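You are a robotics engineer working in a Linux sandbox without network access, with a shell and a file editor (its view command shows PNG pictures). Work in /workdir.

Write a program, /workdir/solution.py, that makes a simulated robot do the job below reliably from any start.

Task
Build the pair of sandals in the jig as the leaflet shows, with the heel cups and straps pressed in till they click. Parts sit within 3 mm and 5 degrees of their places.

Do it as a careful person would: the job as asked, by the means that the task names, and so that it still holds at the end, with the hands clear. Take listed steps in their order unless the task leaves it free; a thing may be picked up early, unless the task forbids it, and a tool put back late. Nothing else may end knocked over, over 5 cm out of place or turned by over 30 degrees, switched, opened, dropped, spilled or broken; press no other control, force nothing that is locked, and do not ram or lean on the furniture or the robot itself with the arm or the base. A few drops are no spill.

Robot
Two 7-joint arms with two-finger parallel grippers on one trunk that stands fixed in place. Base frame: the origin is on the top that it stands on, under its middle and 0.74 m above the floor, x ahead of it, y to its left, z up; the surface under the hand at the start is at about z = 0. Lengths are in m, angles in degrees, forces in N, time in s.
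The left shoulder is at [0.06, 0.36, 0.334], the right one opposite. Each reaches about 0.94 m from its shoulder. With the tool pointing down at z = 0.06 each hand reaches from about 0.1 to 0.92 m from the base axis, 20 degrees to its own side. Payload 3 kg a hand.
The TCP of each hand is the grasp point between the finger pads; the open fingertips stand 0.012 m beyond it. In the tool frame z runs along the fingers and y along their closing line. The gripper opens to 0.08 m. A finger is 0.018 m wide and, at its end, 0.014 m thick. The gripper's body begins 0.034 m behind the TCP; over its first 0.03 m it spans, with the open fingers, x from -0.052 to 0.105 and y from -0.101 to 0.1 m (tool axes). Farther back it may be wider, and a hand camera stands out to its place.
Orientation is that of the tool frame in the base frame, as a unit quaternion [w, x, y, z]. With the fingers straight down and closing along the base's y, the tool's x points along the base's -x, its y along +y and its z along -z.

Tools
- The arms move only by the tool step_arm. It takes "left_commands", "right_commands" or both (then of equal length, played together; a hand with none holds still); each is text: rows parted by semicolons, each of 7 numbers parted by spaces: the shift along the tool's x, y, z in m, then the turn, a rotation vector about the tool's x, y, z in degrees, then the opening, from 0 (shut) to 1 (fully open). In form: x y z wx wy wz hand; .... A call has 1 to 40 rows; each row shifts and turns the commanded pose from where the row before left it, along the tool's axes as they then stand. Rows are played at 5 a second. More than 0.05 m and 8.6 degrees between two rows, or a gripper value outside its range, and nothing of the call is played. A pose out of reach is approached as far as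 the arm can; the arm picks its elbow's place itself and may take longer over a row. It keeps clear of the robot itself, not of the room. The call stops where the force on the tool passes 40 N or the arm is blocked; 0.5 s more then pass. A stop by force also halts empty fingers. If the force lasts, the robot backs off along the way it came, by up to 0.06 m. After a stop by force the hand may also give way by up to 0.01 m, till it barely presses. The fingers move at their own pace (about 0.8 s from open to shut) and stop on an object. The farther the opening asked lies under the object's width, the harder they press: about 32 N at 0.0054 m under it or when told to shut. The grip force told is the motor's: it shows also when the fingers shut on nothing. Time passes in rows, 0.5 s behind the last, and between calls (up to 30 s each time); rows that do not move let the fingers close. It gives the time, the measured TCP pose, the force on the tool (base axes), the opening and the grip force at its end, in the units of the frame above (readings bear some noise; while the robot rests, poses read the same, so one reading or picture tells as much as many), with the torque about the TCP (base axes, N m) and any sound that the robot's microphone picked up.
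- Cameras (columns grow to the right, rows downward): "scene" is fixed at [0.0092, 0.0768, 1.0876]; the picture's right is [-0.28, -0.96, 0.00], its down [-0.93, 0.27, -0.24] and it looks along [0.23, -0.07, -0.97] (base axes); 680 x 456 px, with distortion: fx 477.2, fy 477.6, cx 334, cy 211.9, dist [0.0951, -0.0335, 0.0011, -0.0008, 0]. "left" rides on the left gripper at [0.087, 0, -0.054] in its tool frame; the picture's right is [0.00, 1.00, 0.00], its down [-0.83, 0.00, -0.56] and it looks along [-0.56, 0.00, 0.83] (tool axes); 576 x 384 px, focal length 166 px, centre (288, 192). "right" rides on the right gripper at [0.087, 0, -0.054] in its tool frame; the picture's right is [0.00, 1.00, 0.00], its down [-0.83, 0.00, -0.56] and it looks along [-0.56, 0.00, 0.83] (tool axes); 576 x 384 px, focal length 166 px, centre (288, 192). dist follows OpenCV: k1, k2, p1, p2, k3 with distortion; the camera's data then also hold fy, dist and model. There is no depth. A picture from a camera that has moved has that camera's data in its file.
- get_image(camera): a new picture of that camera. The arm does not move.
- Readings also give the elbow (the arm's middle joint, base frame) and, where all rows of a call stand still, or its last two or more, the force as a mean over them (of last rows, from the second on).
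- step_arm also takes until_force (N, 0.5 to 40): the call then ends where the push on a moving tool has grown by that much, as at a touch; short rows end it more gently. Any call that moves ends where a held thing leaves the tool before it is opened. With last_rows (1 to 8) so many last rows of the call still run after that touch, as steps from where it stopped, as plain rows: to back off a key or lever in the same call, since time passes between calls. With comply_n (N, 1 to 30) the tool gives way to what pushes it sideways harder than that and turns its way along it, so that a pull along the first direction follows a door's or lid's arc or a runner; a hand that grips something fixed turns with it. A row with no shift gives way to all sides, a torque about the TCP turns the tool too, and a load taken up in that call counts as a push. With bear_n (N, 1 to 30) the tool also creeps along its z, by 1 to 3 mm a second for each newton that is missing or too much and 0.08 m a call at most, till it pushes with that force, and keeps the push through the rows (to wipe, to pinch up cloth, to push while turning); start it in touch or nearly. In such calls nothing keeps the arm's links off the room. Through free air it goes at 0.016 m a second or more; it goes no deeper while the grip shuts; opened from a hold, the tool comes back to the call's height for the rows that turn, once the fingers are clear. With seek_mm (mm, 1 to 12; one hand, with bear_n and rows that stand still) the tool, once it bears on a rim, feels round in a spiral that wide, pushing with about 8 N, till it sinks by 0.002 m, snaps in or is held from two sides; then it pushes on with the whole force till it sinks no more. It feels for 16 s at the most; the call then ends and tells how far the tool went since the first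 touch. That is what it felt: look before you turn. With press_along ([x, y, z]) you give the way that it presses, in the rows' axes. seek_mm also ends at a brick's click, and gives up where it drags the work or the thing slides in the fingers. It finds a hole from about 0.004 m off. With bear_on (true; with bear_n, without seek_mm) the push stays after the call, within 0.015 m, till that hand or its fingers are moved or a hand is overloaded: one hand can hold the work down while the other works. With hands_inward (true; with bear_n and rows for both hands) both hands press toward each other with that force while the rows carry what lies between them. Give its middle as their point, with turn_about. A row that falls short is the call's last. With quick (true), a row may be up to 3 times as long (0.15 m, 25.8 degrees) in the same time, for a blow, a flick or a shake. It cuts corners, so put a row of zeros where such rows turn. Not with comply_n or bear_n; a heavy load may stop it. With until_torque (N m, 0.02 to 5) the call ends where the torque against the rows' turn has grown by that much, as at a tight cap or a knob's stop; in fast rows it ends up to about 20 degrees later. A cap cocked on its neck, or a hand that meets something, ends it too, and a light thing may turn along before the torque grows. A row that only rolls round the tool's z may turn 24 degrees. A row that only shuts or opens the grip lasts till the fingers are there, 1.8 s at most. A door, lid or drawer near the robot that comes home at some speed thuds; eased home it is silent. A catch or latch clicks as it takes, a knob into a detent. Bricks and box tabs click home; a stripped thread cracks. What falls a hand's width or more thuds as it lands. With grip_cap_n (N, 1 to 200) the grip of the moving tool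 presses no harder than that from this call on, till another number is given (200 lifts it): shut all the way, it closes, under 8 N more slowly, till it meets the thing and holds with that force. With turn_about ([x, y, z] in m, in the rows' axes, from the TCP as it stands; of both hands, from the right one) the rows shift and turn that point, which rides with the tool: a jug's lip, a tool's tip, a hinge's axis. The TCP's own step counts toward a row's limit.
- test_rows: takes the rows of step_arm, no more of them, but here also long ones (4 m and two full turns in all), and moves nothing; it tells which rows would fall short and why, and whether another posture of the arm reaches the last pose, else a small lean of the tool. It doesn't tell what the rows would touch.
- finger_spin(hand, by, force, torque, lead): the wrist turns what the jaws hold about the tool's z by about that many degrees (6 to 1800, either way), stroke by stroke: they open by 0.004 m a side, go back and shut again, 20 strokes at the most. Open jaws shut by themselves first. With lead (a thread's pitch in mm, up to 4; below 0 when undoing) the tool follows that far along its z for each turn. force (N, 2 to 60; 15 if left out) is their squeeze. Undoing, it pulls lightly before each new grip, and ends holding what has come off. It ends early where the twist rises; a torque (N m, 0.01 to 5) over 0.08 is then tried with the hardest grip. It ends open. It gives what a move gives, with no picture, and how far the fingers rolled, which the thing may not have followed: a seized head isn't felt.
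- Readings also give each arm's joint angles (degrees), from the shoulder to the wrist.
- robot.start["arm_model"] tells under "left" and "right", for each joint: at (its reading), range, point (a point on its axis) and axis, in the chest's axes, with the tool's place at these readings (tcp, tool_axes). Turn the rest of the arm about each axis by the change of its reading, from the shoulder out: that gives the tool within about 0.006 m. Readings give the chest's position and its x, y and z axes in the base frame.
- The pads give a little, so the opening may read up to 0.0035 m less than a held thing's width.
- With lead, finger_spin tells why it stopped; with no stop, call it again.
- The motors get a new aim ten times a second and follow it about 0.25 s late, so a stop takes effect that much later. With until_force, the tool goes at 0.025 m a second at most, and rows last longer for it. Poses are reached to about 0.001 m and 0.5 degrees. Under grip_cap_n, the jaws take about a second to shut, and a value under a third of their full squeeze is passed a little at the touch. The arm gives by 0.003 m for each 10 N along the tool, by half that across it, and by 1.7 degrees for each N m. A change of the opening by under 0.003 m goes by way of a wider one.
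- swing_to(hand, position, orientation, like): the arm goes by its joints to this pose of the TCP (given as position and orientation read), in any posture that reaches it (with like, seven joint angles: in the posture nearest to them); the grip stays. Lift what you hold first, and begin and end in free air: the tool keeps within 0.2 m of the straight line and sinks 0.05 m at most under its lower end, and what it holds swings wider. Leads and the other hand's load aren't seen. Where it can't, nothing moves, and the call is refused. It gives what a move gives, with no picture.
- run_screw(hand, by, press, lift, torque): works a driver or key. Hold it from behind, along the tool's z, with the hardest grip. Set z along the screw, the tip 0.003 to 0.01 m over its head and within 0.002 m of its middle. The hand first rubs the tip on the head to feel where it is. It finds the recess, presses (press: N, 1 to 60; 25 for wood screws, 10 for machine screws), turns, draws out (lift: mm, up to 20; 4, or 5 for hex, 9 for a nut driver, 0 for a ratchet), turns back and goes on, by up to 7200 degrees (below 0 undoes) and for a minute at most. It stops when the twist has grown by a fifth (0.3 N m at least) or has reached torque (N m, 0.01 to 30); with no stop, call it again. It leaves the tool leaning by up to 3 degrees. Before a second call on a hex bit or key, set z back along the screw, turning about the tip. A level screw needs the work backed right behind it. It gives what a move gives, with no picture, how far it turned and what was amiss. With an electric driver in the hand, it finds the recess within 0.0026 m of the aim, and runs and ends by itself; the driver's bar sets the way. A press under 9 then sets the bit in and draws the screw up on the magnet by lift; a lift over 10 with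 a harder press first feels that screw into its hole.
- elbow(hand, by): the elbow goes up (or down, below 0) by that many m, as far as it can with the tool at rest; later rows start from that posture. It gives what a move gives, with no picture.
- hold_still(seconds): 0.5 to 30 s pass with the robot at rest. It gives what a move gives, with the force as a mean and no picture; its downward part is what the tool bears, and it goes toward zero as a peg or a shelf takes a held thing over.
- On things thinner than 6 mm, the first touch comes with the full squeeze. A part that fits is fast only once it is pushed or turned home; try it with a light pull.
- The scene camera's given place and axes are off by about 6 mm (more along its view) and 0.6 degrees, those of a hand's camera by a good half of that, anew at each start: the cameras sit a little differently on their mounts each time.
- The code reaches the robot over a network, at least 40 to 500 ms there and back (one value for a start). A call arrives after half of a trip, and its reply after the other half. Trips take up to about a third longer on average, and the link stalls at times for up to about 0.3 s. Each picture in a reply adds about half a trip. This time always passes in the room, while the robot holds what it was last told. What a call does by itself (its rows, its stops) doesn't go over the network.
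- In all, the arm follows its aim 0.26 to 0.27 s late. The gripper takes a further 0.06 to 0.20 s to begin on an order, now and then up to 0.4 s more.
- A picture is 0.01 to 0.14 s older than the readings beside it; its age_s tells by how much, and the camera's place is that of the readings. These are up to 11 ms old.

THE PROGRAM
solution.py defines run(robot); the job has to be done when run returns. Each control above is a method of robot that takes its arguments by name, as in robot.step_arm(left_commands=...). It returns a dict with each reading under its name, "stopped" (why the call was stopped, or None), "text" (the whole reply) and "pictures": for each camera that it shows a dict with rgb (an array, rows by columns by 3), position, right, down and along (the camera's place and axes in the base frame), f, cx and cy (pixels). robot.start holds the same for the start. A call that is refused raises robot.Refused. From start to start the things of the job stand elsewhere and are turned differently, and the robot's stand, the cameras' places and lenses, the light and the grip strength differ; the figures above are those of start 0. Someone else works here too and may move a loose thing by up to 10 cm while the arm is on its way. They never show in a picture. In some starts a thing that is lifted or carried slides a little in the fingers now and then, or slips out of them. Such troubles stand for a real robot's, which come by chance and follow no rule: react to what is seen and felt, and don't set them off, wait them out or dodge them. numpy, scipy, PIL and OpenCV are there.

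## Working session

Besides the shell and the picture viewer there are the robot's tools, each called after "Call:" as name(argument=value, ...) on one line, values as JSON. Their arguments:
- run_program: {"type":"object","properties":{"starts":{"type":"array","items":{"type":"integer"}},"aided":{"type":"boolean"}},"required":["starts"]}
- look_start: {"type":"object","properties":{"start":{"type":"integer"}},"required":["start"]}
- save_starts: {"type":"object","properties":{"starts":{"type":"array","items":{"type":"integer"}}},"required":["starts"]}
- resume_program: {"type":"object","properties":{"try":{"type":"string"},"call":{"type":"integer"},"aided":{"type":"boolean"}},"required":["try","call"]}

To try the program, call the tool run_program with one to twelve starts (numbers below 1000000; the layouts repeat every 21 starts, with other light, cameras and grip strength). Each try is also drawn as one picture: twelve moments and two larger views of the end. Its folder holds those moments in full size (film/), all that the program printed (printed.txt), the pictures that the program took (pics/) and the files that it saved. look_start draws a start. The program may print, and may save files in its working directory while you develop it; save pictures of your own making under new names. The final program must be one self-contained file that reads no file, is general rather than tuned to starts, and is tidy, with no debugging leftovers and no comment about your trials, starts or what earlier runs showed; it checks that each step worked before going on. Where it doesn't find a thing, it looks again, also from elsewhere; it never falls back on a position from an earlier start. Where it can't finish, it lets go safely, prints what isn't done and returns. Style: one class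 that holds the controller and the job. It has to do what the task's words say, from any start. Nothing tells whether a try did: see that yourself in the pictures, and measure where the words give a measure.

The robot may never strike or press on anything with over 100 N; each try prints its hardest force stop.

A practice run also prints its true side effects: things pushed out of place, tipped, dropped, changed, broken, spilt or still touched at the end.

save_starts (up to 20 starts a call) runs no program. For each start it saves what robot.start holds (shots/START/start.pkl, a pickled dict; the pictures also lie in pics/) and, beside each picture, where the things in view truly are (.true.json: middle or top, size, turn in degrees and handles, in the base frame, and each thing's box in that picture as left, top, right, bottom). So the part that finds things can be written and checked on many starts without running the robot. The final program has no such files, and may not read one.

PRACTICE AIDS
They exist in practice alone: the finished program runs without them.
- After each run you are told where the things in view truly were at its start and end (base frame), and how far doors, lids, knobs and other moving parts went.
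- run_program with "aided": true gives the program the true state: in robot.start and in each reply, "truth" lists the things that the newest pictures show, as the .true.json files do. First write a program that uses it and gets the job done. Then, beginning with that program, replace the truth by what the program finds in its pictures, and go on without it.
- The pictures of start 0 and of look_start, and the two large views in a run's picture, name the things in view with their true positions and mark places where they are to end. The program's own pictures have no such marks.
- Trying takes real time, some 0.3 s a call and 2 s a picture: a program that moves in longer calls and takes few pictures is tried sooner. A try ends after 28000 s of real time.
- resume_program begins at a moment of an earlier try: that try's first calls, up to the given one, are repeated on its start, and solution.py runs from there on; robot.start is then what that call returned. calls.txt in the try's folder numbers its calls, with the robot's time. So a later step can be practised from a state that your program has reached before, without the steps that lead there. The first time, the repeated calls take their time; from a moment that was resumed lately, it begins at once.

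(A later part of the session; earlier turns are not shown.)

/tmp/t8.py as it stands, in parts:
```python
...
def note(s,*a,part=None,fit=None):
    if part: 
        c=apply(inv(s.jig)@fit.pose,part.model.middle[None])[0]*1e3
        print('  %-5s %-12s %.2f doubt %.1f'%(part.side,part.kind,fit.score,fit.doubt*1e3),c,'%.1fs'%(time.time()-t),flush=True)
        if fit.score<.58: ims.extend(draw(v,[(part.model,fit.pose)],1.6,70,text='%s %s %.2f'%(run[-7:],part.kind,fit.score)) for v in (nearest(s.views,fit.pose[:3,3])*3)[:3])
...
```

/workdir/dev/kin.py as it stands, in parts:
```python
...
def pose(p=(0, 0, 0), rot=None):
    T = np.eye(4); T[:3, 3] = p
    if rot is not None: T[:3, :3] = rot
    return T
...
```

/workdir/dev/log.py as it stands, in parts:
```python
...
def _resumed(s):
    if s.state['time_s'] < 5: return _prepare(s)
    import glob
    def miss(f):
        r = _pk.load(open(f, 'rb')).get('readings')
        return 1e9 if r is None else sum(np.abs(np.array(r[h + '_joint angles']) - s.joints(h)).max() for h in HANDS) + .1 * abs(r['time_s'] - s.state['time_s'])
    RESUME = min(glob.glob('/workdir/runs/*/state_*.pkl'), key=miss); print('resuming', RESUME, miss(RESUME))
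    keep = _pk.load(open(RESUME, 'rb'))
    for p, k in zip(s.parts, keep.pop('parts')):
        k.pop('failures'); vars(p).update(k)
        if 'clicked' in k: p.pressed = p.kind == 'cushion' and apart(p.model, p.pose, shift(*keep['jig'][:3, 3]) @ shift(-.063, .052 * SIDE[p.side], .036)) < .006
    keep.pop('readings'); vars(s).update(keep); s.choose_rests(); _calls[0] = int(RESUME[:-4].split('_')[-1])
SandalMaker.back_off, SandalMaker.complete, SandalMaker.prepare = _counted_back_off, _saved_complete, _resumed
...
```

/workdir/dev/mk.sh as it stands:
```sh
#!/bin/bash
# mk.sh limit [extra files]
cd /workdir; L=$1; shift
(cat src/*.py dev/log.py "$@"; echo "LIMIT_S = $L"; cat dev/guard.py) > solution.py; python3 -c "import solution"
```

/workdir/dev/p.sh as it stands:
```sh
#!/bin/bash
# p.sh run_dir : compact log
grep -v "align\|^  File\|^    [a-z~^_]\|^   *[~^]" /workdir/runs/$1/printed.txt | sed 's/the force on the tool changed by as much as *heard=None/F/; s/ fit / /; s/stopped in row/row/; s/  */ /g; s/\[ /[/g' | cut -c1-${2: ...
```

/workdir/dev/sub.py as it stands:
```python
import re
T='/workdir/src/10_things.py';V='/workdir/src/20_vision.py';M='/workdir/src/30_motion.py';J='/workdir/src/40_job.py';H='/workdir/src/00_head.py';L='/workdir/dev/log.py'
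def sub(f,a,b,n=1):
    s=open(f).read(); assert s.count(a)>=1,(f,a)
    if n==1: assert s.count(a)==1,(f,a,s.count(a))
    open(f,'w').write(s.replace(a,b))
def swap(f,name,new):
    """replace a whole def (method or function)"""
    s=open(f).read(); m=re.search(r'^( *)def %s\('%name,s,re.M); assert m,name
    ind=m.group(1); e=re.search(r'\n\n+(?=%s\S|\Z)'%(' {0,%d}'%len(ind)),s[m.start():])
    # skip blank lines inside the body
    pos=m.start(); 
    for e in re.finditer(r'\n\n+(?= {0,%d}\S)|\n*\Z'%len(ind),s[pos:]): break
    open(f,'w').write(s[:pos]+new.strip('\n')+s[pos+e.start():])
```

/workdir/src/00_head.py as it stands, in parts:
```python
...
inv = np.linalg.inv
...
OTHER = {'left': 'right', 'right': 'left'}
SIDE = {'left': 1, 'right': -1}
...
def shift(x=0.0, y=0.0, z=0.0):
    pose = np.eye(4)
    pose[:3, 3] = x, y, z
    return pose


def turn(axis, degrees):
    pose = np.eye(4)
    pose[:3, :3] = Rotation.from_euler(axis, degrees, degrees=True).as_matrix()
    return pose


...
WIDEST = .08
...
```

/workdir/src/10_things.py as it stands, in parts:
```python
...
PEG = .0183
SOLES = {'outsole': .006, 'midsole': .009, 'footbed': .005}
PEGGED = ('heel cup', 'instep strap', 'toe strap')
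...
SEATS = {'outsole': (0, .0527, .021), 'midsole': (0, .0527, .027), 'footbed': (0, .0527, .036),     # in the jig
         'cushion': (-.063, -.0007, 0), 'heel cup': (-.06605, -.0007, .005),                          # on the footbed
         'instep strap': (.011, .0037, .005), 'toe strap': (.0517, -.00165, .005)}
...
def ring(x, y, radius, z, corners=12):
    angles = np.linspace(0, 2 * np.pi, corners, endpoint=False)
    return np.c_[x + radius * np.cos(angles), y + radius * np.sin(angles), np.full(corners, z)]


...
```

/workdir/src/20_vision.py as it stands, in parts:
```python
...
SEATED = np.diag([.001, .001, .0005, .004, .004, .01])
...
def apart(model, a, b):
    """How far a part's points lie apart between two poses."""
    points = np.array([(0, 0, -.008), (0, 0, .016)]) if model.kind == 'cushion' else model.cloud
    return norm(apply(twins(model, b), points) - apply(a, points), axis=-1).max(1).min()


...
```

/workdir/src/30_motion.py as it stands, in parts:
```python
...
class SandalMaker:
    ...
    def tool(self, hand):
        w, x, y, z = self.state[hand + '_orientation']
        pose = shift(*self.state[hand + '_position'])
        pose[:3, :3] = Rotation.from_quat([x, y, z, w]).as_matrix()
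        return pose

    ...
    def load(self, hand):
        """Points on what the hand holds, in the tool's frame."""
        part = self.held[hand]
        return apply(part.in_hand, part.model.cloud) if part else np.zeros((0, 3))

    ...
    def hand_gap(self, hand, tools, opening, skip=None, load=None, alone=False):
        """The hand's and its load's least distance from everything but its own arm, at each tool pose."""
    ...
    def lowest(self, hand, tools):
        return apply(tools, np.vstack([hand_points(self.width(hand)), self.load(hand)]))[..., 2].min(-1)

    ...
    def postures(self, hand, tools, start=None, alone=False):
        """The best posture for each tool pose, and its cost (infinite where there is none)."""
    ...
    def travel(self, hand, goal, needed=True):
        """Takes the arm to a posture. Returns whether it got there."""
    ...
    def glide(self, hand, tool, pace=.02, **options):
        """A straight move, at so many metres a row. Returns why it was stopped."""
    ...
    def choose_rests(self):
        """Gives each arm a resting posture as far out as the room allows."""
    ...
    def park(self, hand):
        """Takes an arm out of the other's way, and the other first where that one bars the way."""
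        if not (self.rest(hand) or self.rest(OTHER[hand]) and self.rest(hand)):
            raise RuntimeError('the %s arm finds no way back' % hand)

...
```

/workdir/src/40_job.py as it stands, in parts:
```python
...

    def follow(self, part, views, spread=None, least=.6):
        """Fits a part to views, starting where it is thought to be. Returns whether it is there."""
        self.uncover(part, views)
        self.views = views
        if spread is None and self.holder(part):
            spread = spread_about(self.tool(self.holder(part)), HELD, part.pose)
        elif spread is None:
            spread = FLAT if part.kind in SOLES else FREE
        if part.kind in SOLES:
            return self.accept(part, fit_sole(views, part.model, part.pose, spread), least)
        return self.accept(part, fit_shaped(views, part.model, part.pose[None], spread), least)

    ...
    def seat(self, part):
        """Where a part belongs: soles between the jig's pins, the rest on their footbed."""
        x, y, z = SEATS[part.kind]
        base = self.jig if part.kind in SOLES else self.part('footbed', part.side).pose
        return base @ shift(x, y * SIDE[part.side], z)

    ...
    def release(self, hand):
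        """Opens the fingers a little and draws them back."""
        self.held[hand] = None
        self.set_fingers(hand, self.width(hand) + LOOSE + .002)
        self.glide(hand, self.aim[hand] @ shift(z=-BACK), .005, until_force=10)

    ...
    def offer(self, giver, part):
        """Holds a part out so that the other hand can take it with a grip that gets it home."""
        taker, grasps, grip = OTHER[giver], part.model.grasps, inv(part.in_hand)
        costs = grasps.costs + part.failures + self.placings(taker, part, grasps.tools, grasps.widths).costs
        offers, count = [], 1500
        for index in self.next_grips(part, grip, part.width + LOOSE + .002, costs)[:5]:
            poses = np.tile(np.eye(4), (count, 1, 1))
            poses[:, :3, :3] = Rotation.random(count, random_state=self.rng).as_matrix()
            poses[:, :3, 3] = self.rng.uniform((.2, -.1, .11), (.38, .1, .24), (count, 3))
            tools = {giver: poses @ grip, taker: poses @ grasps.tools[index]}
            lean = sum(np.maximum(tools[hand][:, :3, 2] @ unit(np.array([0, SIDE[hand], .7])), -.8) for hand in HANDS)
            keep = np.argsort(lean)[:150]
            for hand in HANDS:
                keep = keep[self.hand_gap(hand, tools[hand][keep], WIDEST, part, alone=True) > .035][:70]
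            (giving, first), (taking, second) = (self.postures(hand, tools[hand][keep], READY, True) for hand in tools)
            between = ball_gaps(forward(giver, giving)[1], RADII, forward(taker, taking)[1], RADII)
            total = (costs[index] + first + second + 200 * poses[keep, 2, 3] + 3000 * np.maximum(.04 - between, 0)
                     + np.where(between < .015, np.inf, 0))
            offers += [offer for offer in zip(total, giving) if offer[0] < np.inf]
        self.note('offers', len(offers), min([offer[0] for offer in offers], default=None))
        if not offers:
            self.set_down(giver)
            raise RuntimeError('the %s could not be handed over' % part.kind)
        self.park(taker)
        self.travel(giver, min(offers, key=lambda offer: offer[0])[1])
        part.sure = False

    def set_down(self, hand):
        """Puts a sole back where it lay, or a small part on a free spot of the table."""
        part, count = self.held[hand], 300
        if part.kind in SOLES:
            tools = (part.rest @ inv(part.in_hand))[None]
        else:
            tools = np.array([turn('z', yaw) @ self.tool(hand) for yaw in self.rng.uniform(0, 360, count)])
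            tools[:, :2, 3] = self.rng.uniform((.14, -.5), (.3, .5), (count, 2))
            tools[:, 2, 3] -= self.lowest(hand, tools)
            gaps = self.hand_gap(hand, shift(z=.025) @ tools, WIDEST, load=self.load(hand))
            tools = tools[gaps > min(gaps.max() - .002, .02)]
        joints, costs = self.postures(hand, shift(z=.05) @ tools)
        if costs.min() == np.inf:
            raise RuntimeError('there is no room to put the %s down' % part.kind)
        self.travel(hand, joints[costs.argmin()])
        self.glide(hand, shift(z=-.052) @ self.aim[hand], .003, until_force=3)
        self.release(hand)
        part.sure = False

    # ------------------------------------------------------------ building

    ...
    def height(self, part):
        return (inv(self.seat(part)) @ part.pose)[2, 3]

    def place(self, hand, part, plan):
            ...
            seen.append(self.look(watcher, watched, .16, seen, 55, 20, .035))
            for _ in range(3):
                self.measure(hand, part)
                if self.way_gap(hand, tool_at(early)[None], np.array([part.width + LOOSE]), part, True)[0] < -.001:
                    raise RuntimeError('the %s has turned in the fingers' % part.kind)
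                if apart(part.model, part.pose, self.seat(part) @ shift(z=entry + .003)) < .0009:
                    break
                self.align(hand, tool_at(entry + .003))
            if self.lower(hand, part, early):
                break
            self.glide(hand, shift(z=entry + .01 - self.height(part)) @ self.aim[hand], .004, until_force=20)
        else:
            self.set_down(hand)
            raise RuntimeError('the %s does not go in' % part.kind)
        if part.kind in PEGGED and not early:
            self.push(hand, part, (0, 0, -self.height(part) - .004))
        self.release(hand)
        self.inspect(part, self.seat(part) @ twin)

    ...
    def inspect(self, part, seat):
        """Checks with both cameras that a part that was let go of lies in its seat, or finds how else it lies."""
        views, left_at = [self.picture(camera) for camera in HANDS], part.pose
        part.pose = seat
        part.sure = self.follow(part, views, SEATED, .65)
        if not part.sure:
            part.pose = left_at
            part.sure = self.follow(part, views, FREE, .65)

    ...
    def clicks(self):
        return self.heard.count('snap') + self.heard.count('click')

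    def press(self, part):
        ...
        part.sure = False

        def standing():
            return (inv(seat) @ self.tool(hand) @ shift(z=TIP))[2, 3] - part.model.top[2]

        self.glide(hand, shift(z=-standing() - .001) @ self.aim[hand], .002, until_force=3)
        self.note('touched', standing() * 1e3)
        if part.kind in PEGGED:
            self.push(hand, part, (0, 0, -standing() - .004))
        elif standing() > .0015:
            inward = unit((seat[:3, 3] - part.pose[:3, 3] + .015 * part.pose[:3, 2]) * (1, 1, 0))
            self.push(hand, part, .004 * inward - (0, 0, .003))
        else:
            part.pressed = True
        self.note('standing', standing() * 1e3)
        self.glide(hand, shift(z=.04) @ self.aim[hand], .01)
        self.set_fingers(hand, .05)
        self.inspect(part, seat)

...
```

View /workdir/v/a.png

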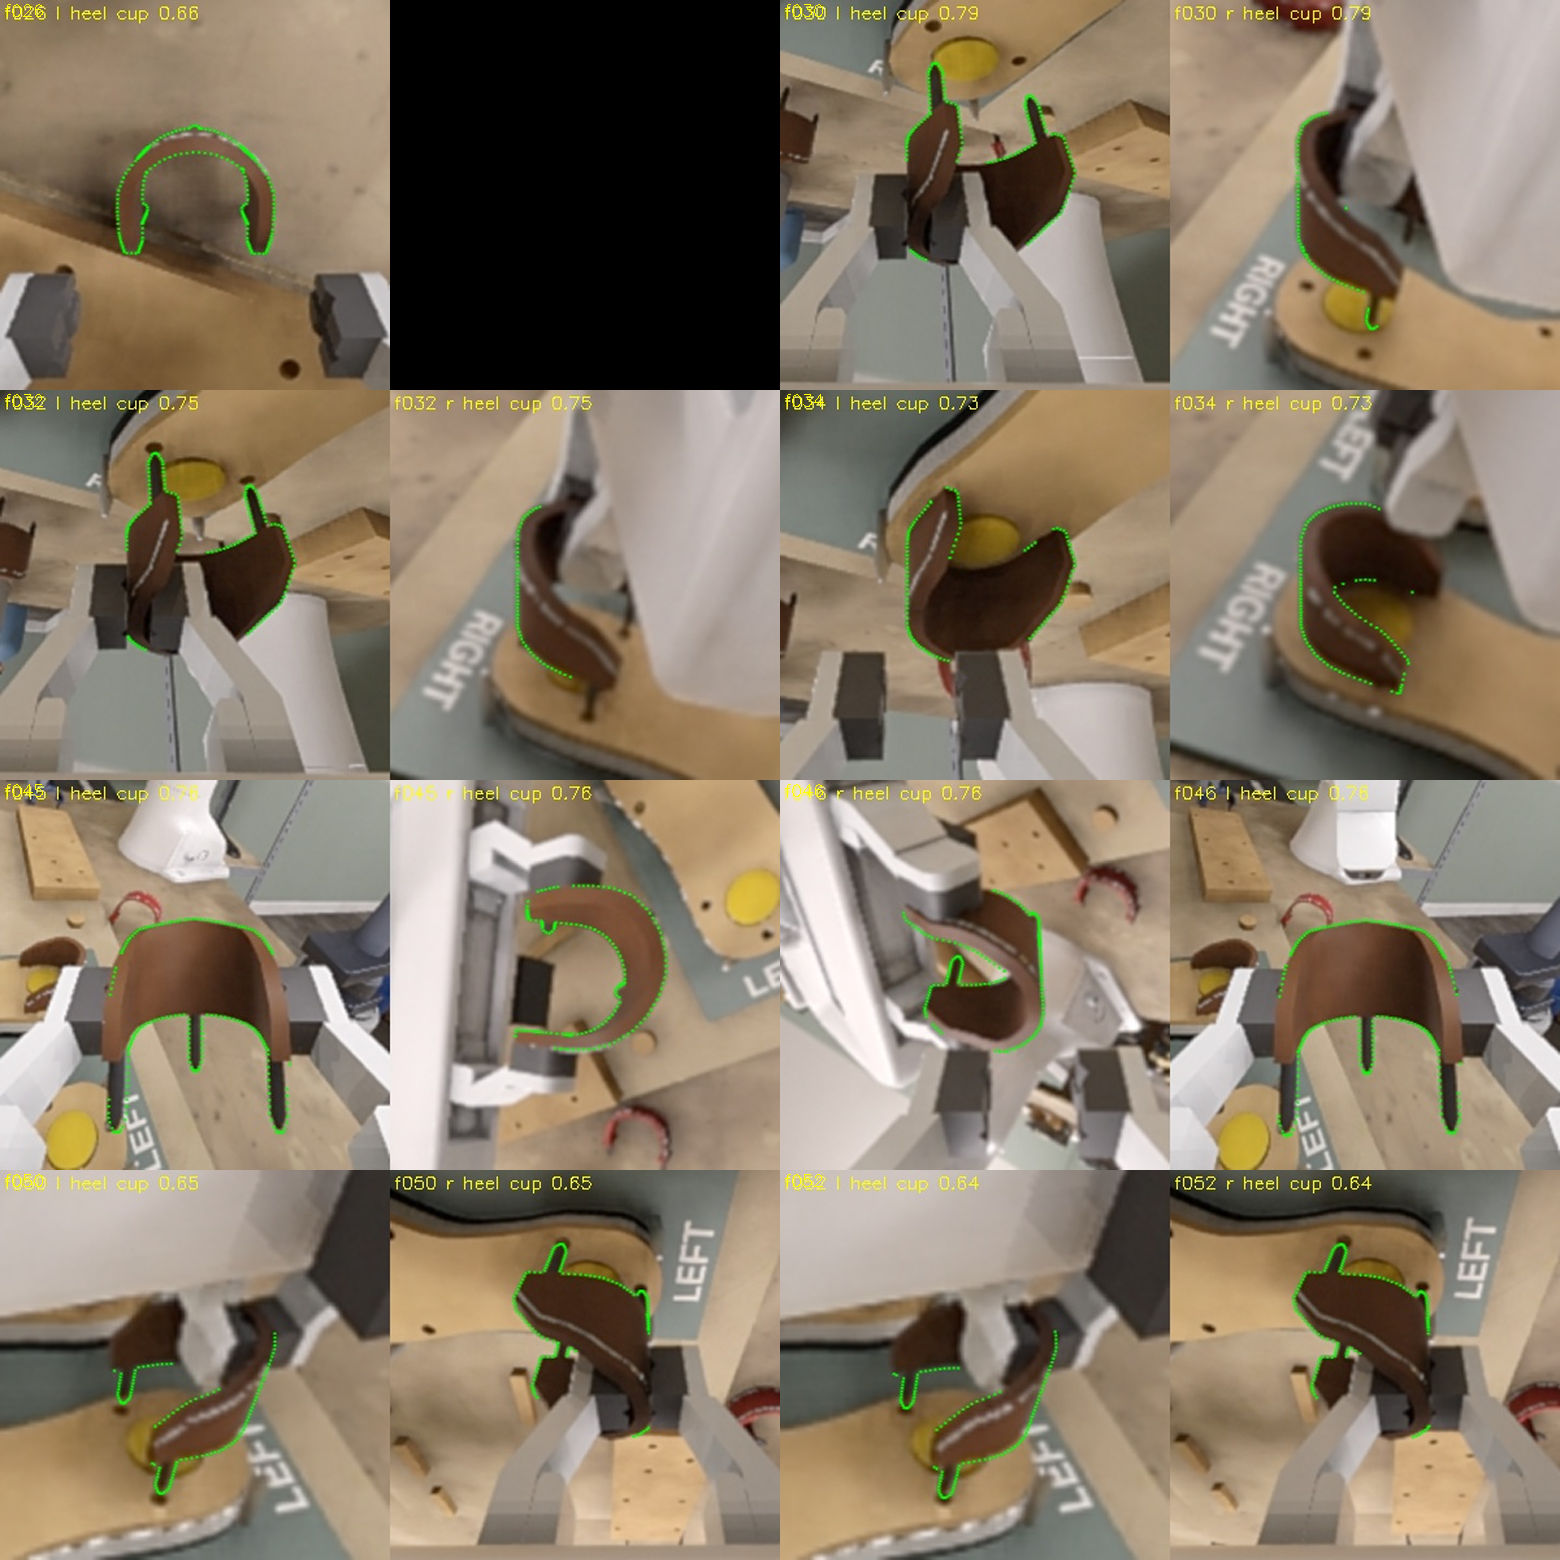

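```bash
cd /workdir; export OMP_NUM_THREADS=1 OPENBLAS_NUM_THREADS=1; python3 - <<'E'
exec(open('dev/sub.py').read())
swap(J,'lower','''
    def sink(self, hand, part, height, force):
        """Lowers a held part till it meets something. Returns how high over its seat it then is."""
        stopped = self.glide(hand, shift(z=height - self.height(part)) @ self.aim[hand], .002, until_force=force)
        self.note('lowered', stopped, self.height(part) * 1e3, (inv(self.seat(part)) @ part.pose)[:2, 3] * 1e3, self.state[hand + '_force'], self.heard)
        return self.height(part) if stopped else height

    def lower(self, hand, part, early):
        """Lowers a sole or a cushion into its seat, gently at first. Returns whether it can be let go."""
        forces = (4, 8, 12) if part.kind in SOLES else (4,)
        return any(self.sink(hand, part, 0, force) < max(early + .005, .0075) for force in forces)

    def thread(self, hand, part, early):
        """Lowers a part's pegs through the soles, feeling for the holes in each. Returns whether they went in."""
        x, y, _ = SEATS[part.kind]
        probes = {kind: [np.zeros(3), *ring(0, 0, .0014, 0, 6)[[0, 3, 1, 4, 2, 5]]] for kind in SOLES}
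        force = 4
        while (height := self.sink(hand, part, early, force)) > early + .0025:
            kind = 'footbed' if height > PEG - .0025 else 'midsole' if height > PEG - .0095 else 'outsole'
            if not probes[kind]:
                return False
            holes = self.part(kind, part.side).pose @ shift(x, y * SIDE[part.side])
            aside = (holes[:3, 3] + probes[kind].pop(0) - part.pose[:3, 3]) * (1, 1, 0)
            self.glide(hand, shift(z=.002) @ self.aim[hand])
            self.glide(hand, shift(*np.clip(aside, -.003, .003)) @ self.aim[hand], .001, until_force=6)
            force = 7
        return True
''')
sub(J,"            if self.lower(hand, part, early):","            if (self.thread if part.kind in PEGGED else self.lower)(hand, part, early):")
swap(J,'set_down','''
    def set_down(self, hand):
        """Puts a sole back where it lay, or a small part on a free spot of the table."""
        part, count = self.held[hand], 400
        self.park(OTHER[hand])
        if part.kind in SOLES:
            tools = (part.rest @ inv(part.in_hand))[None]
        else:
            tools = np.array([turn('z', yaw) @ self.tool(hand) for yaw in self.rng.uniform(0, 360, count)])
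            tools[:, :2, 3] = self.rng.uniform((.13, -.3), (.5, .3), (count, 2))
            tools[:, 2, 3] -= self.lowest(hand, tools)
            gaps = self.hand_gap(hand, shift(z=.025) @ tools, WIDEST, load=self.load(hand))
            tools = tools[gaps > min(gaps.max() - .002, .02)]
        joints, costs = self.postures(hand, shift(z=.05) @ tools)
        if not any(self.travel(hand, joints[i], False) for i in np.argsort(costs)[:3] if costs[i] < np.inf):
            raise RuntimeError('there is no room to put the %s down' % part.kind)
        self.glide(hand, shift(z=-.052) @ self.aim[hand], .003, until_force=3)
        self.release(hand)
        part.sure = False
''')
sub(J,"def follow(self, part, views, spread=None, least=.6):","def follow(self, part, views, spread=None, least=.52):")
sub(J,"        part.sure = self.follow(part, views, SEATED, .65)\n","        part.sure = self.follow(part, views, SEATED, .55 if part.pressed else .65)\n")
E
dev/mk.sh 1800
```

```text
(no output)
```

Call:
resume_program(try="023_start8", call=365)

```text
start 8: the program ran to its end; ended at 1044 s after 272 calls; force stops 0; side effects: none; picture: runs/024_start8/film.png
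truly, at the start (base frame, m): left sandal outsole middle [0.412, 0.365, 0.02], turned 0.0 degrees; left sandal midsole middle [0.412, 0.17, 0.022], turned 0.0 degrees; left sandal footbed middle [0.412, 0.268, 0.02], turned 0.0 degrees; heel cushion middle [0.252, 0.145, 0.021], turned -90.0 degrees; right sandal outsole middle [0.412, -0.385, 0.02], turned 0.0 degrees; right sandal midsole middle [0.412, -0.19, 0.022], turned 0.0 degrees; right sandal footbed middle [0.412, -0.288, 0.02], turned 0.0 degrees; heel cushion middle [0.252, -0.165, 0.021], turned -90.0 degrees; heel cup middle [0.169, -0.01, 0.025], turned -167.0 degrees; instep strap middle [0.174, 0.193, 0.01], turned -74.0 degrees; toe strap middle [0.243, 0.427, 0.023], turned 93.0 degrees; heel cup middle [0.188, -0.289, 0.025], turned 19.0 degrees; instep strap middle [0.189, -0.147, 0.03], turned -130.0 degrees; toe strap middle [0.242, -0.484, 0.023], turned 118.0 degrees; sandal leaflet middle [0.637, -0.01, 0.133], turned -90.0 degrees; sandal jig middle [0.367, -0.01, 0.03], turned -90.0 degrees
truly, at the end (base frame, m): left sandal outsole middle [0.367, 0.044, 0.024], turned 0.0 degrees; left sandal midsole middle [0.367, 0.044, 0.032], turned 0.0 degrees; left sandal footbed middle [0.367, 0.043, 0.039], turned -1.0 degrees; heel cushion middle [0.304, 0.043, 0.04], turned -74.0 degrees; right sandal outsole middle [0.367, -0.061, 0.024], turned 0.0 degrees; right sandal midsole middle [0.367, -0.062, 0.032], turned 0.0 degrees; right sandal footbed middle [0.367, -0.062, 0.039], turned 0.0 degrees; heel cushion middle [0.304, -0.061, 0.04], turned -110.0 degrees; heel cup middle [0.301, 0.043, 0.048], turned 0.0 degrees; instep strap middle [0.174, 0.193, 0.01], turned -74.0 degrees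; toe strap middle [0.243, 0.427, 0.023], turned 93.0 degrees; heel cup middle [0.301, -0.061, 0.048], turned -1.0 degrees; instep strap middle [0.189, -0.147, 0.03], turned -130.0 degrees; toe strap middle [0.242, -0.484, 0.023], turned 118.0 degrees; white sock tub middle [0.267, 0.683, 0.023], turned -90.0 degrees
  982 c596 f043 fit right heel cup 0.7294 doubt 0.5209 moved 1.359 [-64.9 -50.   40.7   0.   -0.   -0.5]
      c599 step_arm stopped=stopped in row 7 (right hand): the force on the tool changed by as much as  heard=None
  988 c599  touched 0.6412
      c600 step_arm stopped=stopped in row 5 (right hand): the force on the tool changed by as much as  heard=None
  990 c600  pushed stopped in row 5 (right hand): 0.1565 [-0.5, 0.5, 0.1] snap snap
  990 c600  standing 0.541
  994 c604 f044 fit right heel cup 0.7149 doubt 0.5329 moved 1.068 [-65.3 -50.2  40.7   0.1  -0.   -0.5]
      c607 step_arm stopped=stopped in row 7 (right hand): the force on the tool changed by as much as  heard=None
 1000 c607  touched 0.6415
      c608 step_arm stopped=stopped in row 5 (right hand): the force on the tool changed by as much as  heard=None
 1002 c608  pushed stopped in row 5 (right hand): 0.1801 [-0.3, -0.5, -0.4] snap snap
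 1002 c608  standing 0.6413
 1005 c612 f045 fit right heel cup 0.7187 doubt 0.5257 moved 1.297 [-65.1 -50.   40.8   0.   -0.   -0.5]
      c615 step_arm stopped=stopped in row 7 (right hand): the force on the tool changed by as much as  heard=None
 1011 c615  touched 0.5421
      c616 step_arm stopped=stopped in row 5 (right hand): the force on the tool changed by as much as  heard=None
 1013 c616  pushed stopped in row 5 (right hand): 0.2897 [0.4, -1.4, 0.4] snap snap
 1013 c616  standing 0.542
 1016 c620 f046 fit right heel cup 0.7177 doubt 0.5156 moved 1.275 [-65.  -50.1  40.7   0.1  -0.   -0.5]
      c623 step_arm stopped=stopped in row 7 (right hand): the force on the tool changed by as much as  heard=None
 1023 c623  touched 0.5411
      c624 step_arm stopped=stopped in row 5 (right hand): the force on the tool changed by as much as  heard=None
 1025 c624  pushed stopped in row 5 (right hand): 0.1992 [0.3, 0.3, 1.2] snap snap
 1025 c624  standing 0.4408
 1028 c628 f047 fit right heel cup 0.7302 doubt 0.5087 moved 1.193 [-65.  -50.1  40.7   0.1  -0.   -0.5]
      c631 step_arm stopped=stopped in row 7 (right hand): the force on the tool changed by as much as  heard=None
 1035 c631  touched 0.5411
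 1036 c632  pushed None 0.1683 [-2.7, -3.7, 12.6] snap snap
 1036 c632  standing 0.441
 1039 c636 f048 fit right heel cup 0.7043 doubt 0.5086 moved 1.472 [-64.8 -49.9  40.8   0.   -0.   -0.4]
Stopped: the right heel cup would not go home.
Not done: right heel cup, left instep strap, right instep strap, left toe strap, right toe strap.
real 580 s, cpu 68 s
```

```bash
cd /workdir; dev/p.sh 024_start8 150 | sed -n '1,200p' | grep -v " footbed 0.[789]\|step_arm stopped.*\(: F$\|heard=None\)"
```

```text
resuming /workdir/runs/023_start8/state_365.pkl 0.4400000000000176
The left outsole is in place.
The right outsole is in place.
The left midsole is in place.
The right midsole is in place.
The left footbed is in place.
The right footbed is in place.
The left cushion is in place.
The right cushion is in place.
==== left heel cup from call 365
 625 c374 f001 left heel cup 0.03117 doubt 1.604 moved 6.389 [-197.5 1.2 18.6 7.8 -9.8 -167.1]
 625 c374 f002 left heel cup 0.2168 doubt 0.8102 moved 85.24 [-202. 53.7 28. 51.8 -33.8 128.5]
 625 c374 f003 left heel cup 0.3071 doubt 0.6594 moved 134.3 [-185.6 96.4 25.8 -40.9 -79.2 119.2]
 639 c378 f004 left heel cup 0.02412 doubt 2 moved 4.996 [-201.2 -1.2 15.7 -1.4 4.3 -167.7]
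 639 c378 f005 left heel cup 0.1475 doubt 0.6917 moved 79.97 [-203.8 38.4 38.3 -14.9 66.8 128.3]
 639 c378 f006 left heel cup 0.6514 doubt 0.5387 moved 105.4 [-198.2 96.3 17.5 0.7 1.2 -141.6]
 652 c380 f007 left heel cup 0.6885 doubt 0.4048 moved 1.629 [-198.3 95.1 18.2 0.6 0.7 -141.1]
 652 c380 pick plan left 42 59.53 onward 20.65 width 0.0453 tool z [0.2055 0.1743 -0.963 ]
 662 c384 f008 left heel cup 0.7398 doubt 0.5125 moved 0.6461 [-198.2 95.2 17.7 0.4 0.5 -141.1]
 668 c387 gripped left 0.0452 0.0453 [0.0004 -0. 0.0004 -0.0015 -0.0012 -0.0008] [-0.1, 0.5, 0.1]
 672 c390 f009 left heel cup 0.7862 doubt 0.5336 moved 0.8782 [-198.9 95.3 81. -0.2 -0. -141.1]
 681 c396 f010 left heel cup 0.6634 doubt 0.6147 moved 0.8502 [-65.3 50.8 77.3 0.3 0.3 -0.1]
 684 c399 f012 left heel cup 0.5933 doubt 0.6735 moved 0.6115 [-64.9 51.4 61.6 0.4 0. -0.3]
 688 c400 lowered row 7 (left hand): 12.31 [0.4814 -1.7786] [-0.2, 0.2, 0.3] snap
 693 c403 lowered None 0.5911 [-0.5869 2.4487] [0.0, -2.1, 2.4] snap
 c404 step_arm stopped=None heard=snap
 695 c404 pushed None -0.3963 [-1.6, -0.5, 14.3] snap snap
 699 c408 f014 left heel cup 0.6197 doubt 0.4552 moved 1.604 [-65.5 52.7 40.7 0.1 -0. -0.2]
The left heel cup is in place.
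==== right heel cup from call 408
 710 c413 touched 0.6414
 712 c414 pushed None 0.3612 [-2.1, 4.6, 11.5] snap snap
 712 c414 standing 0.5415
 714 c418 f015 right heel cup 0.6558 doubt 0.5473 moved 0.4929 [-65.3 -51.6 40.6 0. -0. -0.4]
 721 c421 touched 0.4417
 723 c422 pushed row 5 (left hand): 0.1126 [-0.5, 0.0, 1.1] snap snap
 723 c422 standing 0.4418
 726 c426 f016 right heel cup 0.6423 doubt 0.5585 moved 0.588 [-65.3 -51.7 40.5 0. -0. -0.3]
 726 c426 f017 right heel cup 0.648 doubt 1.007 moved 0.5764 [-65.3 -51.9 40.4 -0.3 0.2 -0.4]
 738 c431 f018 right heel cup 0.7174 doubt 0.4935 moved 0.927 [-65.5 -51.3 41. 0.4 0.8 -0.5]
 745 c434 touched 0.4402
 747 c435 pushed None 0.5213 [-2.5, -0.3, 11.5] snap snap
 747 c435 standing 0.3404
 750 c439 f019 right heel cup 0.6283 doubt 0.5486 moved 0.505 [-65.2 -50.7 40.6 0.1 -0. -0.3]
 750 c439 f020 right heel cup 0.6264 doubt 0.9828 moved 0.8876 [-65.3 -50.7 40.7 0.4 0.3 -0.2]
 759 c443 f021 right heel cup 0.5946 doubt 0.4571 moved 1.226 [-65. -51.3 40.6 -0.1 -0.4 -0.1]
 766 c446 touched 0.641
 767 c447 pushed row 5 (right hand): 0.06227 [0.1, 0.2, 0.4] snap snap
 767 c447 standing 0.641
 770 c451 f022 right heel cup 0.5716 doubt 0.5753 moved 0.3384 [-65.1 -51.1 40.5 0. -0. -0.3]
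 770 c451 f023 right heel cup 0.5834 doubt 1.095 moved 1.019 [-65. -50.9 40.2 0.7 0.4 -0. ]
 778 c455 f024 right heel cup 0.7097 doubt 0.493 moved 0.8111 [-65.4 -51.3 40.6 0.1 0.3 -0.6]
 787 c459 touched 0.341
 789 c460 pushed None 0.1349 [-3.2, -3.8, 11.5] snap snap
 789 c460 standing 0.2411
 792 c464 f025 right heel cup 0.6184 doubt 0.5402 moved 0.562 [-65.3 -50.7 40.5 0. 0. -0.4]
 792 c464 f026 right heel cup 0.6199 doubt 0.969 moved 1.098 [-65.5 -50.5 40.4 0.3 0.5 -0.5]
 800 c468 f027 right heel cup 0.7065 doubt 0.4617 moved 0.4198 [-65.5 -51.1 40.8 0. 0. -0.8]
 807 c471 touched 0.3408
 809 c472 pushed row 5 (right hand): 0.2471 [-0.2, -0.5, 1.6] snap snap
 809 c472 standing 0.3408
 812 c476 f028 right heel cup 0.7332 doubt 0.5321 moved 0.6247 [-65.3 -50.6 40.6 0.1 -0. -0.4]
 819 c479 touched 0.7413
 821 c480 pushed row 5 (right hand): 0.1211 [-0.5, 0.7, -0.1] snap snap
 821 c480 standing 0.7412
 824 c484 f029 right heel cup 0.7512 doubt 0.5244 moved 0.6194 [-65.3 -50.6 40.7 0.1 -0. -0.4]
 830 c487 touched 0.4412
 832 c488 pushed None 0.1972 [-2.0, -2.1, 12.1] snap snap
 832 c488 standing 0.3412
 835 c492 f030 right heel cup 0.7365 doubt 0.5042 moved 0.4875 [-65.2 -50.8 40.7 0. -0. -0.4]
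 841 c495 touched 0.441
 843 c496 pushed row 5 (right hand): 0.1435 [-0.9, 0.3, 1.2] snap snap
 843 c496 standing 0.4409
 846 c500 f031 right heel cup 0.7224 doubt 0.5107 moved 0.4717 [-65.4 -50.8 40.7 0.1 -0. -0.4]
 852 c503 touched 0.5409
 855 c504 pushed row 5 (right hand): 0.1724 [-0.9, -0.7, 0.8] snap snap
 855 c504 standing 0.5407
 858 c508 f032 right heel cup 0.7157 doubt 0.5312 moved 0.5913 [-65.2 -50.7 40.7 0.1 -0. -0.4]
 864 c511 touched 0.5417
 866 c512 pushed row 5 (right hand): 0.1605 [0.0, 0.2, 0.2] snap snap
 866 c512 standing 0.5416
 870 c516 f033 right heel cup 0.7419 doubt 0.5061 moved 0.6843 [-65.1 -50.7 40.6 0.1 -0. -0.5]
 876 c519 touched 0.4408
 877 c520 pushed None 0.1366 [-2.0, -2.4, 12.2] snap snap
 877 c520 standing 0.3407
 880 c524 f034 right heel cup 0.7416 doubt 0.5037 moved 0.6243 [-65.4 -50.6 40.7 0. -0. -0.4]
 886 c527 touched 0.4412
 888 c528 pushed None 0.1867 [-2.0, -3.0, 12.1] snap snap
 888 c528 standing 0.3411
 891 c532 f035 right heel cup 0.7224 doubt 0.522 moved 0.7677 [-65.3 -50.5 40.7 0.1 -0. -0.5]
 897 c535 touched 0.5419
 900 c536 pushed row 5 (right hand): 0.2128 [-0.6, 0.1, 0.3] snap snap
 900 c536 standing 0.5416
 902 c540 f036 right heel cup 0.7276 doubt 0.5199 moved 0.7679 [-65.3 -50.5 40.7 0.1 -0. -0.5]
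 909 c543 touched 0.6412
 911 c544 pushed row 5 (right hand): 0.1745 [-0.4, -0.1, 0.9] snap snap
 911 c544 standing 0.541
 914 c548 f037 right heel cup 0.7256 doubt 0.5227 moved 0.8006 [-65.3 -50.5 40.7 0.1 -0. -0.4]
 920 c551 touched 0.3413
 922 c552 pushed None 0.2106 [-3.4, -3.4, 12.0] snap snap
 922 c552 standing 0.2413
 925 c556 f038 right heel cup 0.7293 doubt 0.5074 moved 0.9344 [-65.2 -50.4 40.7 0. -0. -0.4]
 931 c559 touched 0.6411
 933 c560 pushed None 0.204 [-3.0, -3.3, 11.9] snap snap
 933 c560 standing 0.541
 936 c564 f039 right heel cup 0.7013 doubt 0.5236 moved 0.8978 [-65.4 -50.4 40.7 0. -0. -0.4]
 943 c567 touched 0.4413
 944 c568 pushed None 0.1975 [-3.1, -4.2, 12.7] snap snap
 944 c568 standing 0.3412
 948 c572 f040 right heel cup 0.7424 doubt 0.5074 moved 0.8804 [-65.1 -50.4 40.7 0. -0. -0.4]
 954 c575 touched 0.4412
 956 c576 pushed None 0.1509 [-2.7, -2.8, 12.2] snap snap
 956 c576 standing 0.3411
 959 c580 f041 right heel cup 0.7372 doubt 0.519 moved 1.052 [-65. -50.3 40.7 0. -0. -0.5]
 966 c583 touched 0.4412
 967 c584 pushed None 0.2282 [-1.9, -2.6, 12.3] snap snap
 967 c584 standing 0.3412
 971 c588 f042 right heel cup 0.7249 doubt 0.5082 moved 0.9176 [-65.1 -50.4 40.7 0. -0. -0.5]
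 977 c591 touched 0.5417
 979 c592 pushed row 5 (right hand): 0.2037 [-0.5, -0.4, 0.9] snap snap
 979 c592 standing 0.5416
 982 c596 f043 right heel cup 0.7294 doubt 0.5209 moved 1.359 [-64.9 -50. 40.7 0. -0. -0.5]
 988 c599 touched 0.6412
 990 c600 pushed row 5 (right hand): 0.1565 [-0.5, 0.5, 0.1] snap snap
 990 c600 standing 0.541
 994 c604 f044 right heel cup 0.7149 doubt 0.5329 moved 1.068 [-65.3 -50.2 40.7 0.1 -0. -0.5]
 1000 c607 touched 0.6415
 1002 c608 pushed row 5 (right hand): 0.1801 [-0.3, -0.5, -0.4] snap snap
 1002 c608 standing 0.6413
 1005 c612 f045 right heel cup 0.7187 doubt 0.5257 moved 1.297 [-65.1 -50. 40.8 0. -0. -0.5]
 1011 c615 touched 0.5421
 1013 c616 pushed row 5 (right hand): 0.2897 [0.4, -1.4, 0.4] snap snap
 1013 c616 standing 0.542
 1016 c620 f046 right heel cup 0.7177 doubt 0.5156 moved 1.275 [-65. -50.1 40.7 0.1 -0. -0.5]
 1023 c623 touched 0.5411
 1025 c624 pushed row 5 (right hand): 0.1992 [0.3, 0.3, 1.2] snap snap
 1025 c624 standing 0.4408
 1028 c628 f047 right heel cup 0.7302 doubt 0.5087 moved 1.193 [-65. -50.1 40.7 0.1 -0. -0.5]
 1035 c631 touched 0.5411
 1036 c632 pushed None 0.1683 [-2.7, -3.7, 12.6] snap snap
 1036 c632 standing 0.441
 1039 c636 f048 right heel cup 0.7043 doubt 0.5086 moved 1.472 [-64.8 -49.9 40.8 0. -0. -0.4]
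Stopped: the right heel cup would not go home.
Not done: right heel cup, left instep strap, right instep strap, left toe strap, right toe strap.
real 580 s, cpu 68 s
```

```bash
cd /workdir; export OMP_NUM_THREADS=1 OPENBLAS_NUM_THREADS=1; python3 - <<'E'
exec(open('dev/sub.py').read())
s=open(L).read(); s=re.sub(r"\n        if 'clicked' in k:.*","",s); open(L,'w').write(s)
sub(L,"s.choose_rests();","s.choose_rests(); [setattr(p, 'pressed', True) for p in s.parts if p.known and apart(p.model, p.pose, s.seat(p)) < .003];")
swap(J,'push','''
    def push(self, hand, part, way, force):
        """Pushes a part home and listens for its click."""
        stopped = self.glide(hand, shift(*way) @ self.aim[hand], .001, until_force=force)
        part.pressed = part.pressed or self.clicks() > part.clicks_before
        self.note('pushed', stopped, self.height(part) * 1e3, self.state[hand + '_force'], self.heard)
''')
sub(J,"self.push(hand, part, (0, 0, -self.height(part) - .004))","self.push(hand, part, (0, 0, -self.height(part) - .004), 15)")
sub(J,"""            self.push(hand, part, (0, 0, -standing() - .004))
""","""            self.push(hand, part, (0, 0, -standing() - .004), 15)
            if not part.pressed and standing() < .002:
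                self.push(hand, part, (0, 0, -.009), 28)
                part.pressed = part.pressed or standing() < .001
""")
sub(J,".004 * inward - (0, 0, .003))",".004 * inward - (0, 0, .003), 7)")
E
dev/mk.sh 1800
```

```text
(no output)
```

Call:
resume_program(try="024_start8", call=408)

```text
start 8: the program ran to its end; ended at 1178 s after 250 calls; force stops 0; side effects: none; picture: runs/025_start8/film.png
truly, at the start (base frame, m): left sandal outsole middle [0.412, 0.365, 0.02], turned 0.0 degrees; left sandal midsole middle [0.412, 0.17, 0.022], turned 0.0 degrees; left sandal footbed middle [0.412, 0.268, 0.02], turned 0.0 degrees; heel cushion middle [0.252, 0.145, 0.021], turned -90.0 degrees; right sandal outsole middle [0.412, -0.385, 0.02], turned 0.0 degrees; right sandal midsole middle [0.412, -0.19, 0.022], turned 0.0 degrees; right sandal footbed middle [0.412, -0.288, 0.02], turned 0.0 degrees; heel cushion middle [0.252, -0.165, 0.021], turned -90.0 degrees; heel cup middle [0.169, -0.01, 0.025], turned -167.0 degrees; instep strap middle [0.174, 0.193, 0.01], turned -74.0 degrees; toe strap middle [0.243, 0.427, 0.023], turned 93.0 degrees; heel cup middle [0.188, -0.289, 0.025], turned 19.0 degrees; instep strap middle [0.189, -0.147, 0.03], turned -130.0 degrees; toe strap middle [0.242, -0.484, 0.023], turned 118.0 degrees; sandal leaflet middle [0.637, -0.01, 0.133], turned -90.0 degrees; sandal jig middle [0.367, -0.01, 0.03], turned -90.0 degrees
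truly, at the end (base frame, m): left sandal outsole middle [0.368, 0.043, 0.024], turned 0.0 degrees; left sandal midsole middle [0.368, 0.043, 0.032], turned -1.0 degrees; left sandal footbed middle [0.368, 0.043, 0.039], turned -1.0 degrees; heel cushion middle [0.305, 0.043, 0.04], turned -73.0 degrees; right sandal outsole middle [0.367, -0.063, 0.024], turned 0.0 degrees; right sandal midsole middle [0.367, -0.063, 0.032], turned 0.0 degrees; right sandal footbed middle [0.367, -0.063, 0.039], turned 0.0 degrees; heel cushion middle [0.304, -0.062, 0.04], turned -110.0 degrees; heel cup middle [0.301, 0.043, 0.048], turned -1.0 degrees; instep strap middle [0.379, 0.047, 0.053], turned 0.0 degrees; toe strap middle [0.419, 0.042, 0.047], turned 179.0 degrees; heel cup middle [0.3, -0.062, 0.048], turned -1.0 degrees; instep strap middle [0.378, -0.066, 0.053], turned -179.0 degrees; toe strap middle [0.418, -0.061, 0.047], turned 180.0 degrees; white sock tub middle [0.267, 0.683, 0.023], turned -90.0 degrees
0.9  133.3   73.9  107.9   31.9 -109.2]
 1054 c589  offers 0 None
      c592 step_arm stopped=stopped in row 18 (right hand): the force on the tool changed by as much as heard=None
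Trying again: the toe strap could not be handed over.
      offer:1502 <- complete:1679
 1084 c602 f036 fit left toe strap 0.6995 doubt 0.3818 moved 1.776 [-208.7   96.     9.7   97.1   46.5  -96.8]
 1084 c602  pick plan left 406 339.1 onward inf width 0.004889 tool z [-0.     0.006 -1.   ]
 1093 c606 f037 fit left toe strap 0.6166 doubt 0.5771 moved 0.4908 [-208.9   96.2    9.5   96.8   46.1  -96.9]
 1095 c607  align [-0.3138 -0.0665  0.2115] 0.2894
 1098 c609  gripped left 0.0056 0.004889 [-0.0007 -0.0004 -0.0009  0.0011 -0.0049 -0.    ] [0.2, -0.2, 1.1]
 1103 c612 f038 fit left toe strap 0.8032 doubt 0.5581 moved 1.785 [-209.3   95.1   71.6   95.9   46.5  -96.7]
 1103 c612  offers 121 212.9
 1115 c618 f039 fit left toe strap 0.7673 doubt 0.2726 moved 0.5657 [-112.    30.1  193.4   -8.6   96.6  -43.3]
 1115 c618  pick plan right 349 156.9 onward 81.89 width 0.02 tool z [-0.8081  0.5838 -0.0783]
 1124 c623 f040 fit left toe strap 0.7563 doubt 0.3405 moved 0.1121 [-112.    30.   193.4   -8.6   96.7  -43.2]
 1126 c624  align [ 0.0499  0.1288 -0.0199] 0.2338
 1130 c626  gripped right 0.0198 0.02 [-0.0003 -0.0001  0.0009 -0.0015  0.002  -0.0007] [0.5, 0.4, 1.6]
 1133 c629 f041 fit left toe strap 0.6586 doubt 1.353 moved 1.835 [-112.3   30.7  191.8   -8.6   96.5  -43.2]
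 1147 c638 f042 fit left toe strap 0.7098 doubt 0.4478 moved 2.309 [51.6 49.6 76.7 -0.7 -0.4 -0.4]
 1147 c638 f043 fit left footbed 0.7891 doubt 0.2786 moved 1.062 [ 2.3 53.  35.9 -0.1 -0.  -0.7]
 1150 c639  align [-0.2184  0.4293  0.4859] 0.1927
 1150 c641 f044 fit left toe strap 0.6945 doubt 0.5332 moved 0.2887 [54.2 50.4 61.9 -0.2 -0.  -0.8]
 1150 c641 f045 fit left footbed 0.7435 doubt 0.318 moved 0.2464 [ 2.3 53.1 36.  -0.   0.  -0.7]
 1153 c642  lowered None 11.22 [0.1583 0.0204] [1.3, -0.4, 0.3] snap snap snap snap snap
 1157 c646 f046 fit left toe strap 0.728 doubt 0.4761 moved 1.87 [53.2 52.  42.  -0.1 -0.  -1.1]
      c651 step_arm stopped=stopped in row 8 (right hand): the force on the tool changed by as much as  heard=snap
 1168 c651  touched 1.083
 1170 c652  pushed None 0.9692 [-2.0, -2.1, 10.3] snap snap snap snap snap snap
 1170 c652  standing 0.4826
 1173 c656 f047 fit left toe strap 0.7412 doubt 0.4205 moved 1.586 [53.2 52.2 41.2 -0.  -0.  -0.9]
The left toe strap is in place.
real 556 s, cpu 103 s
```

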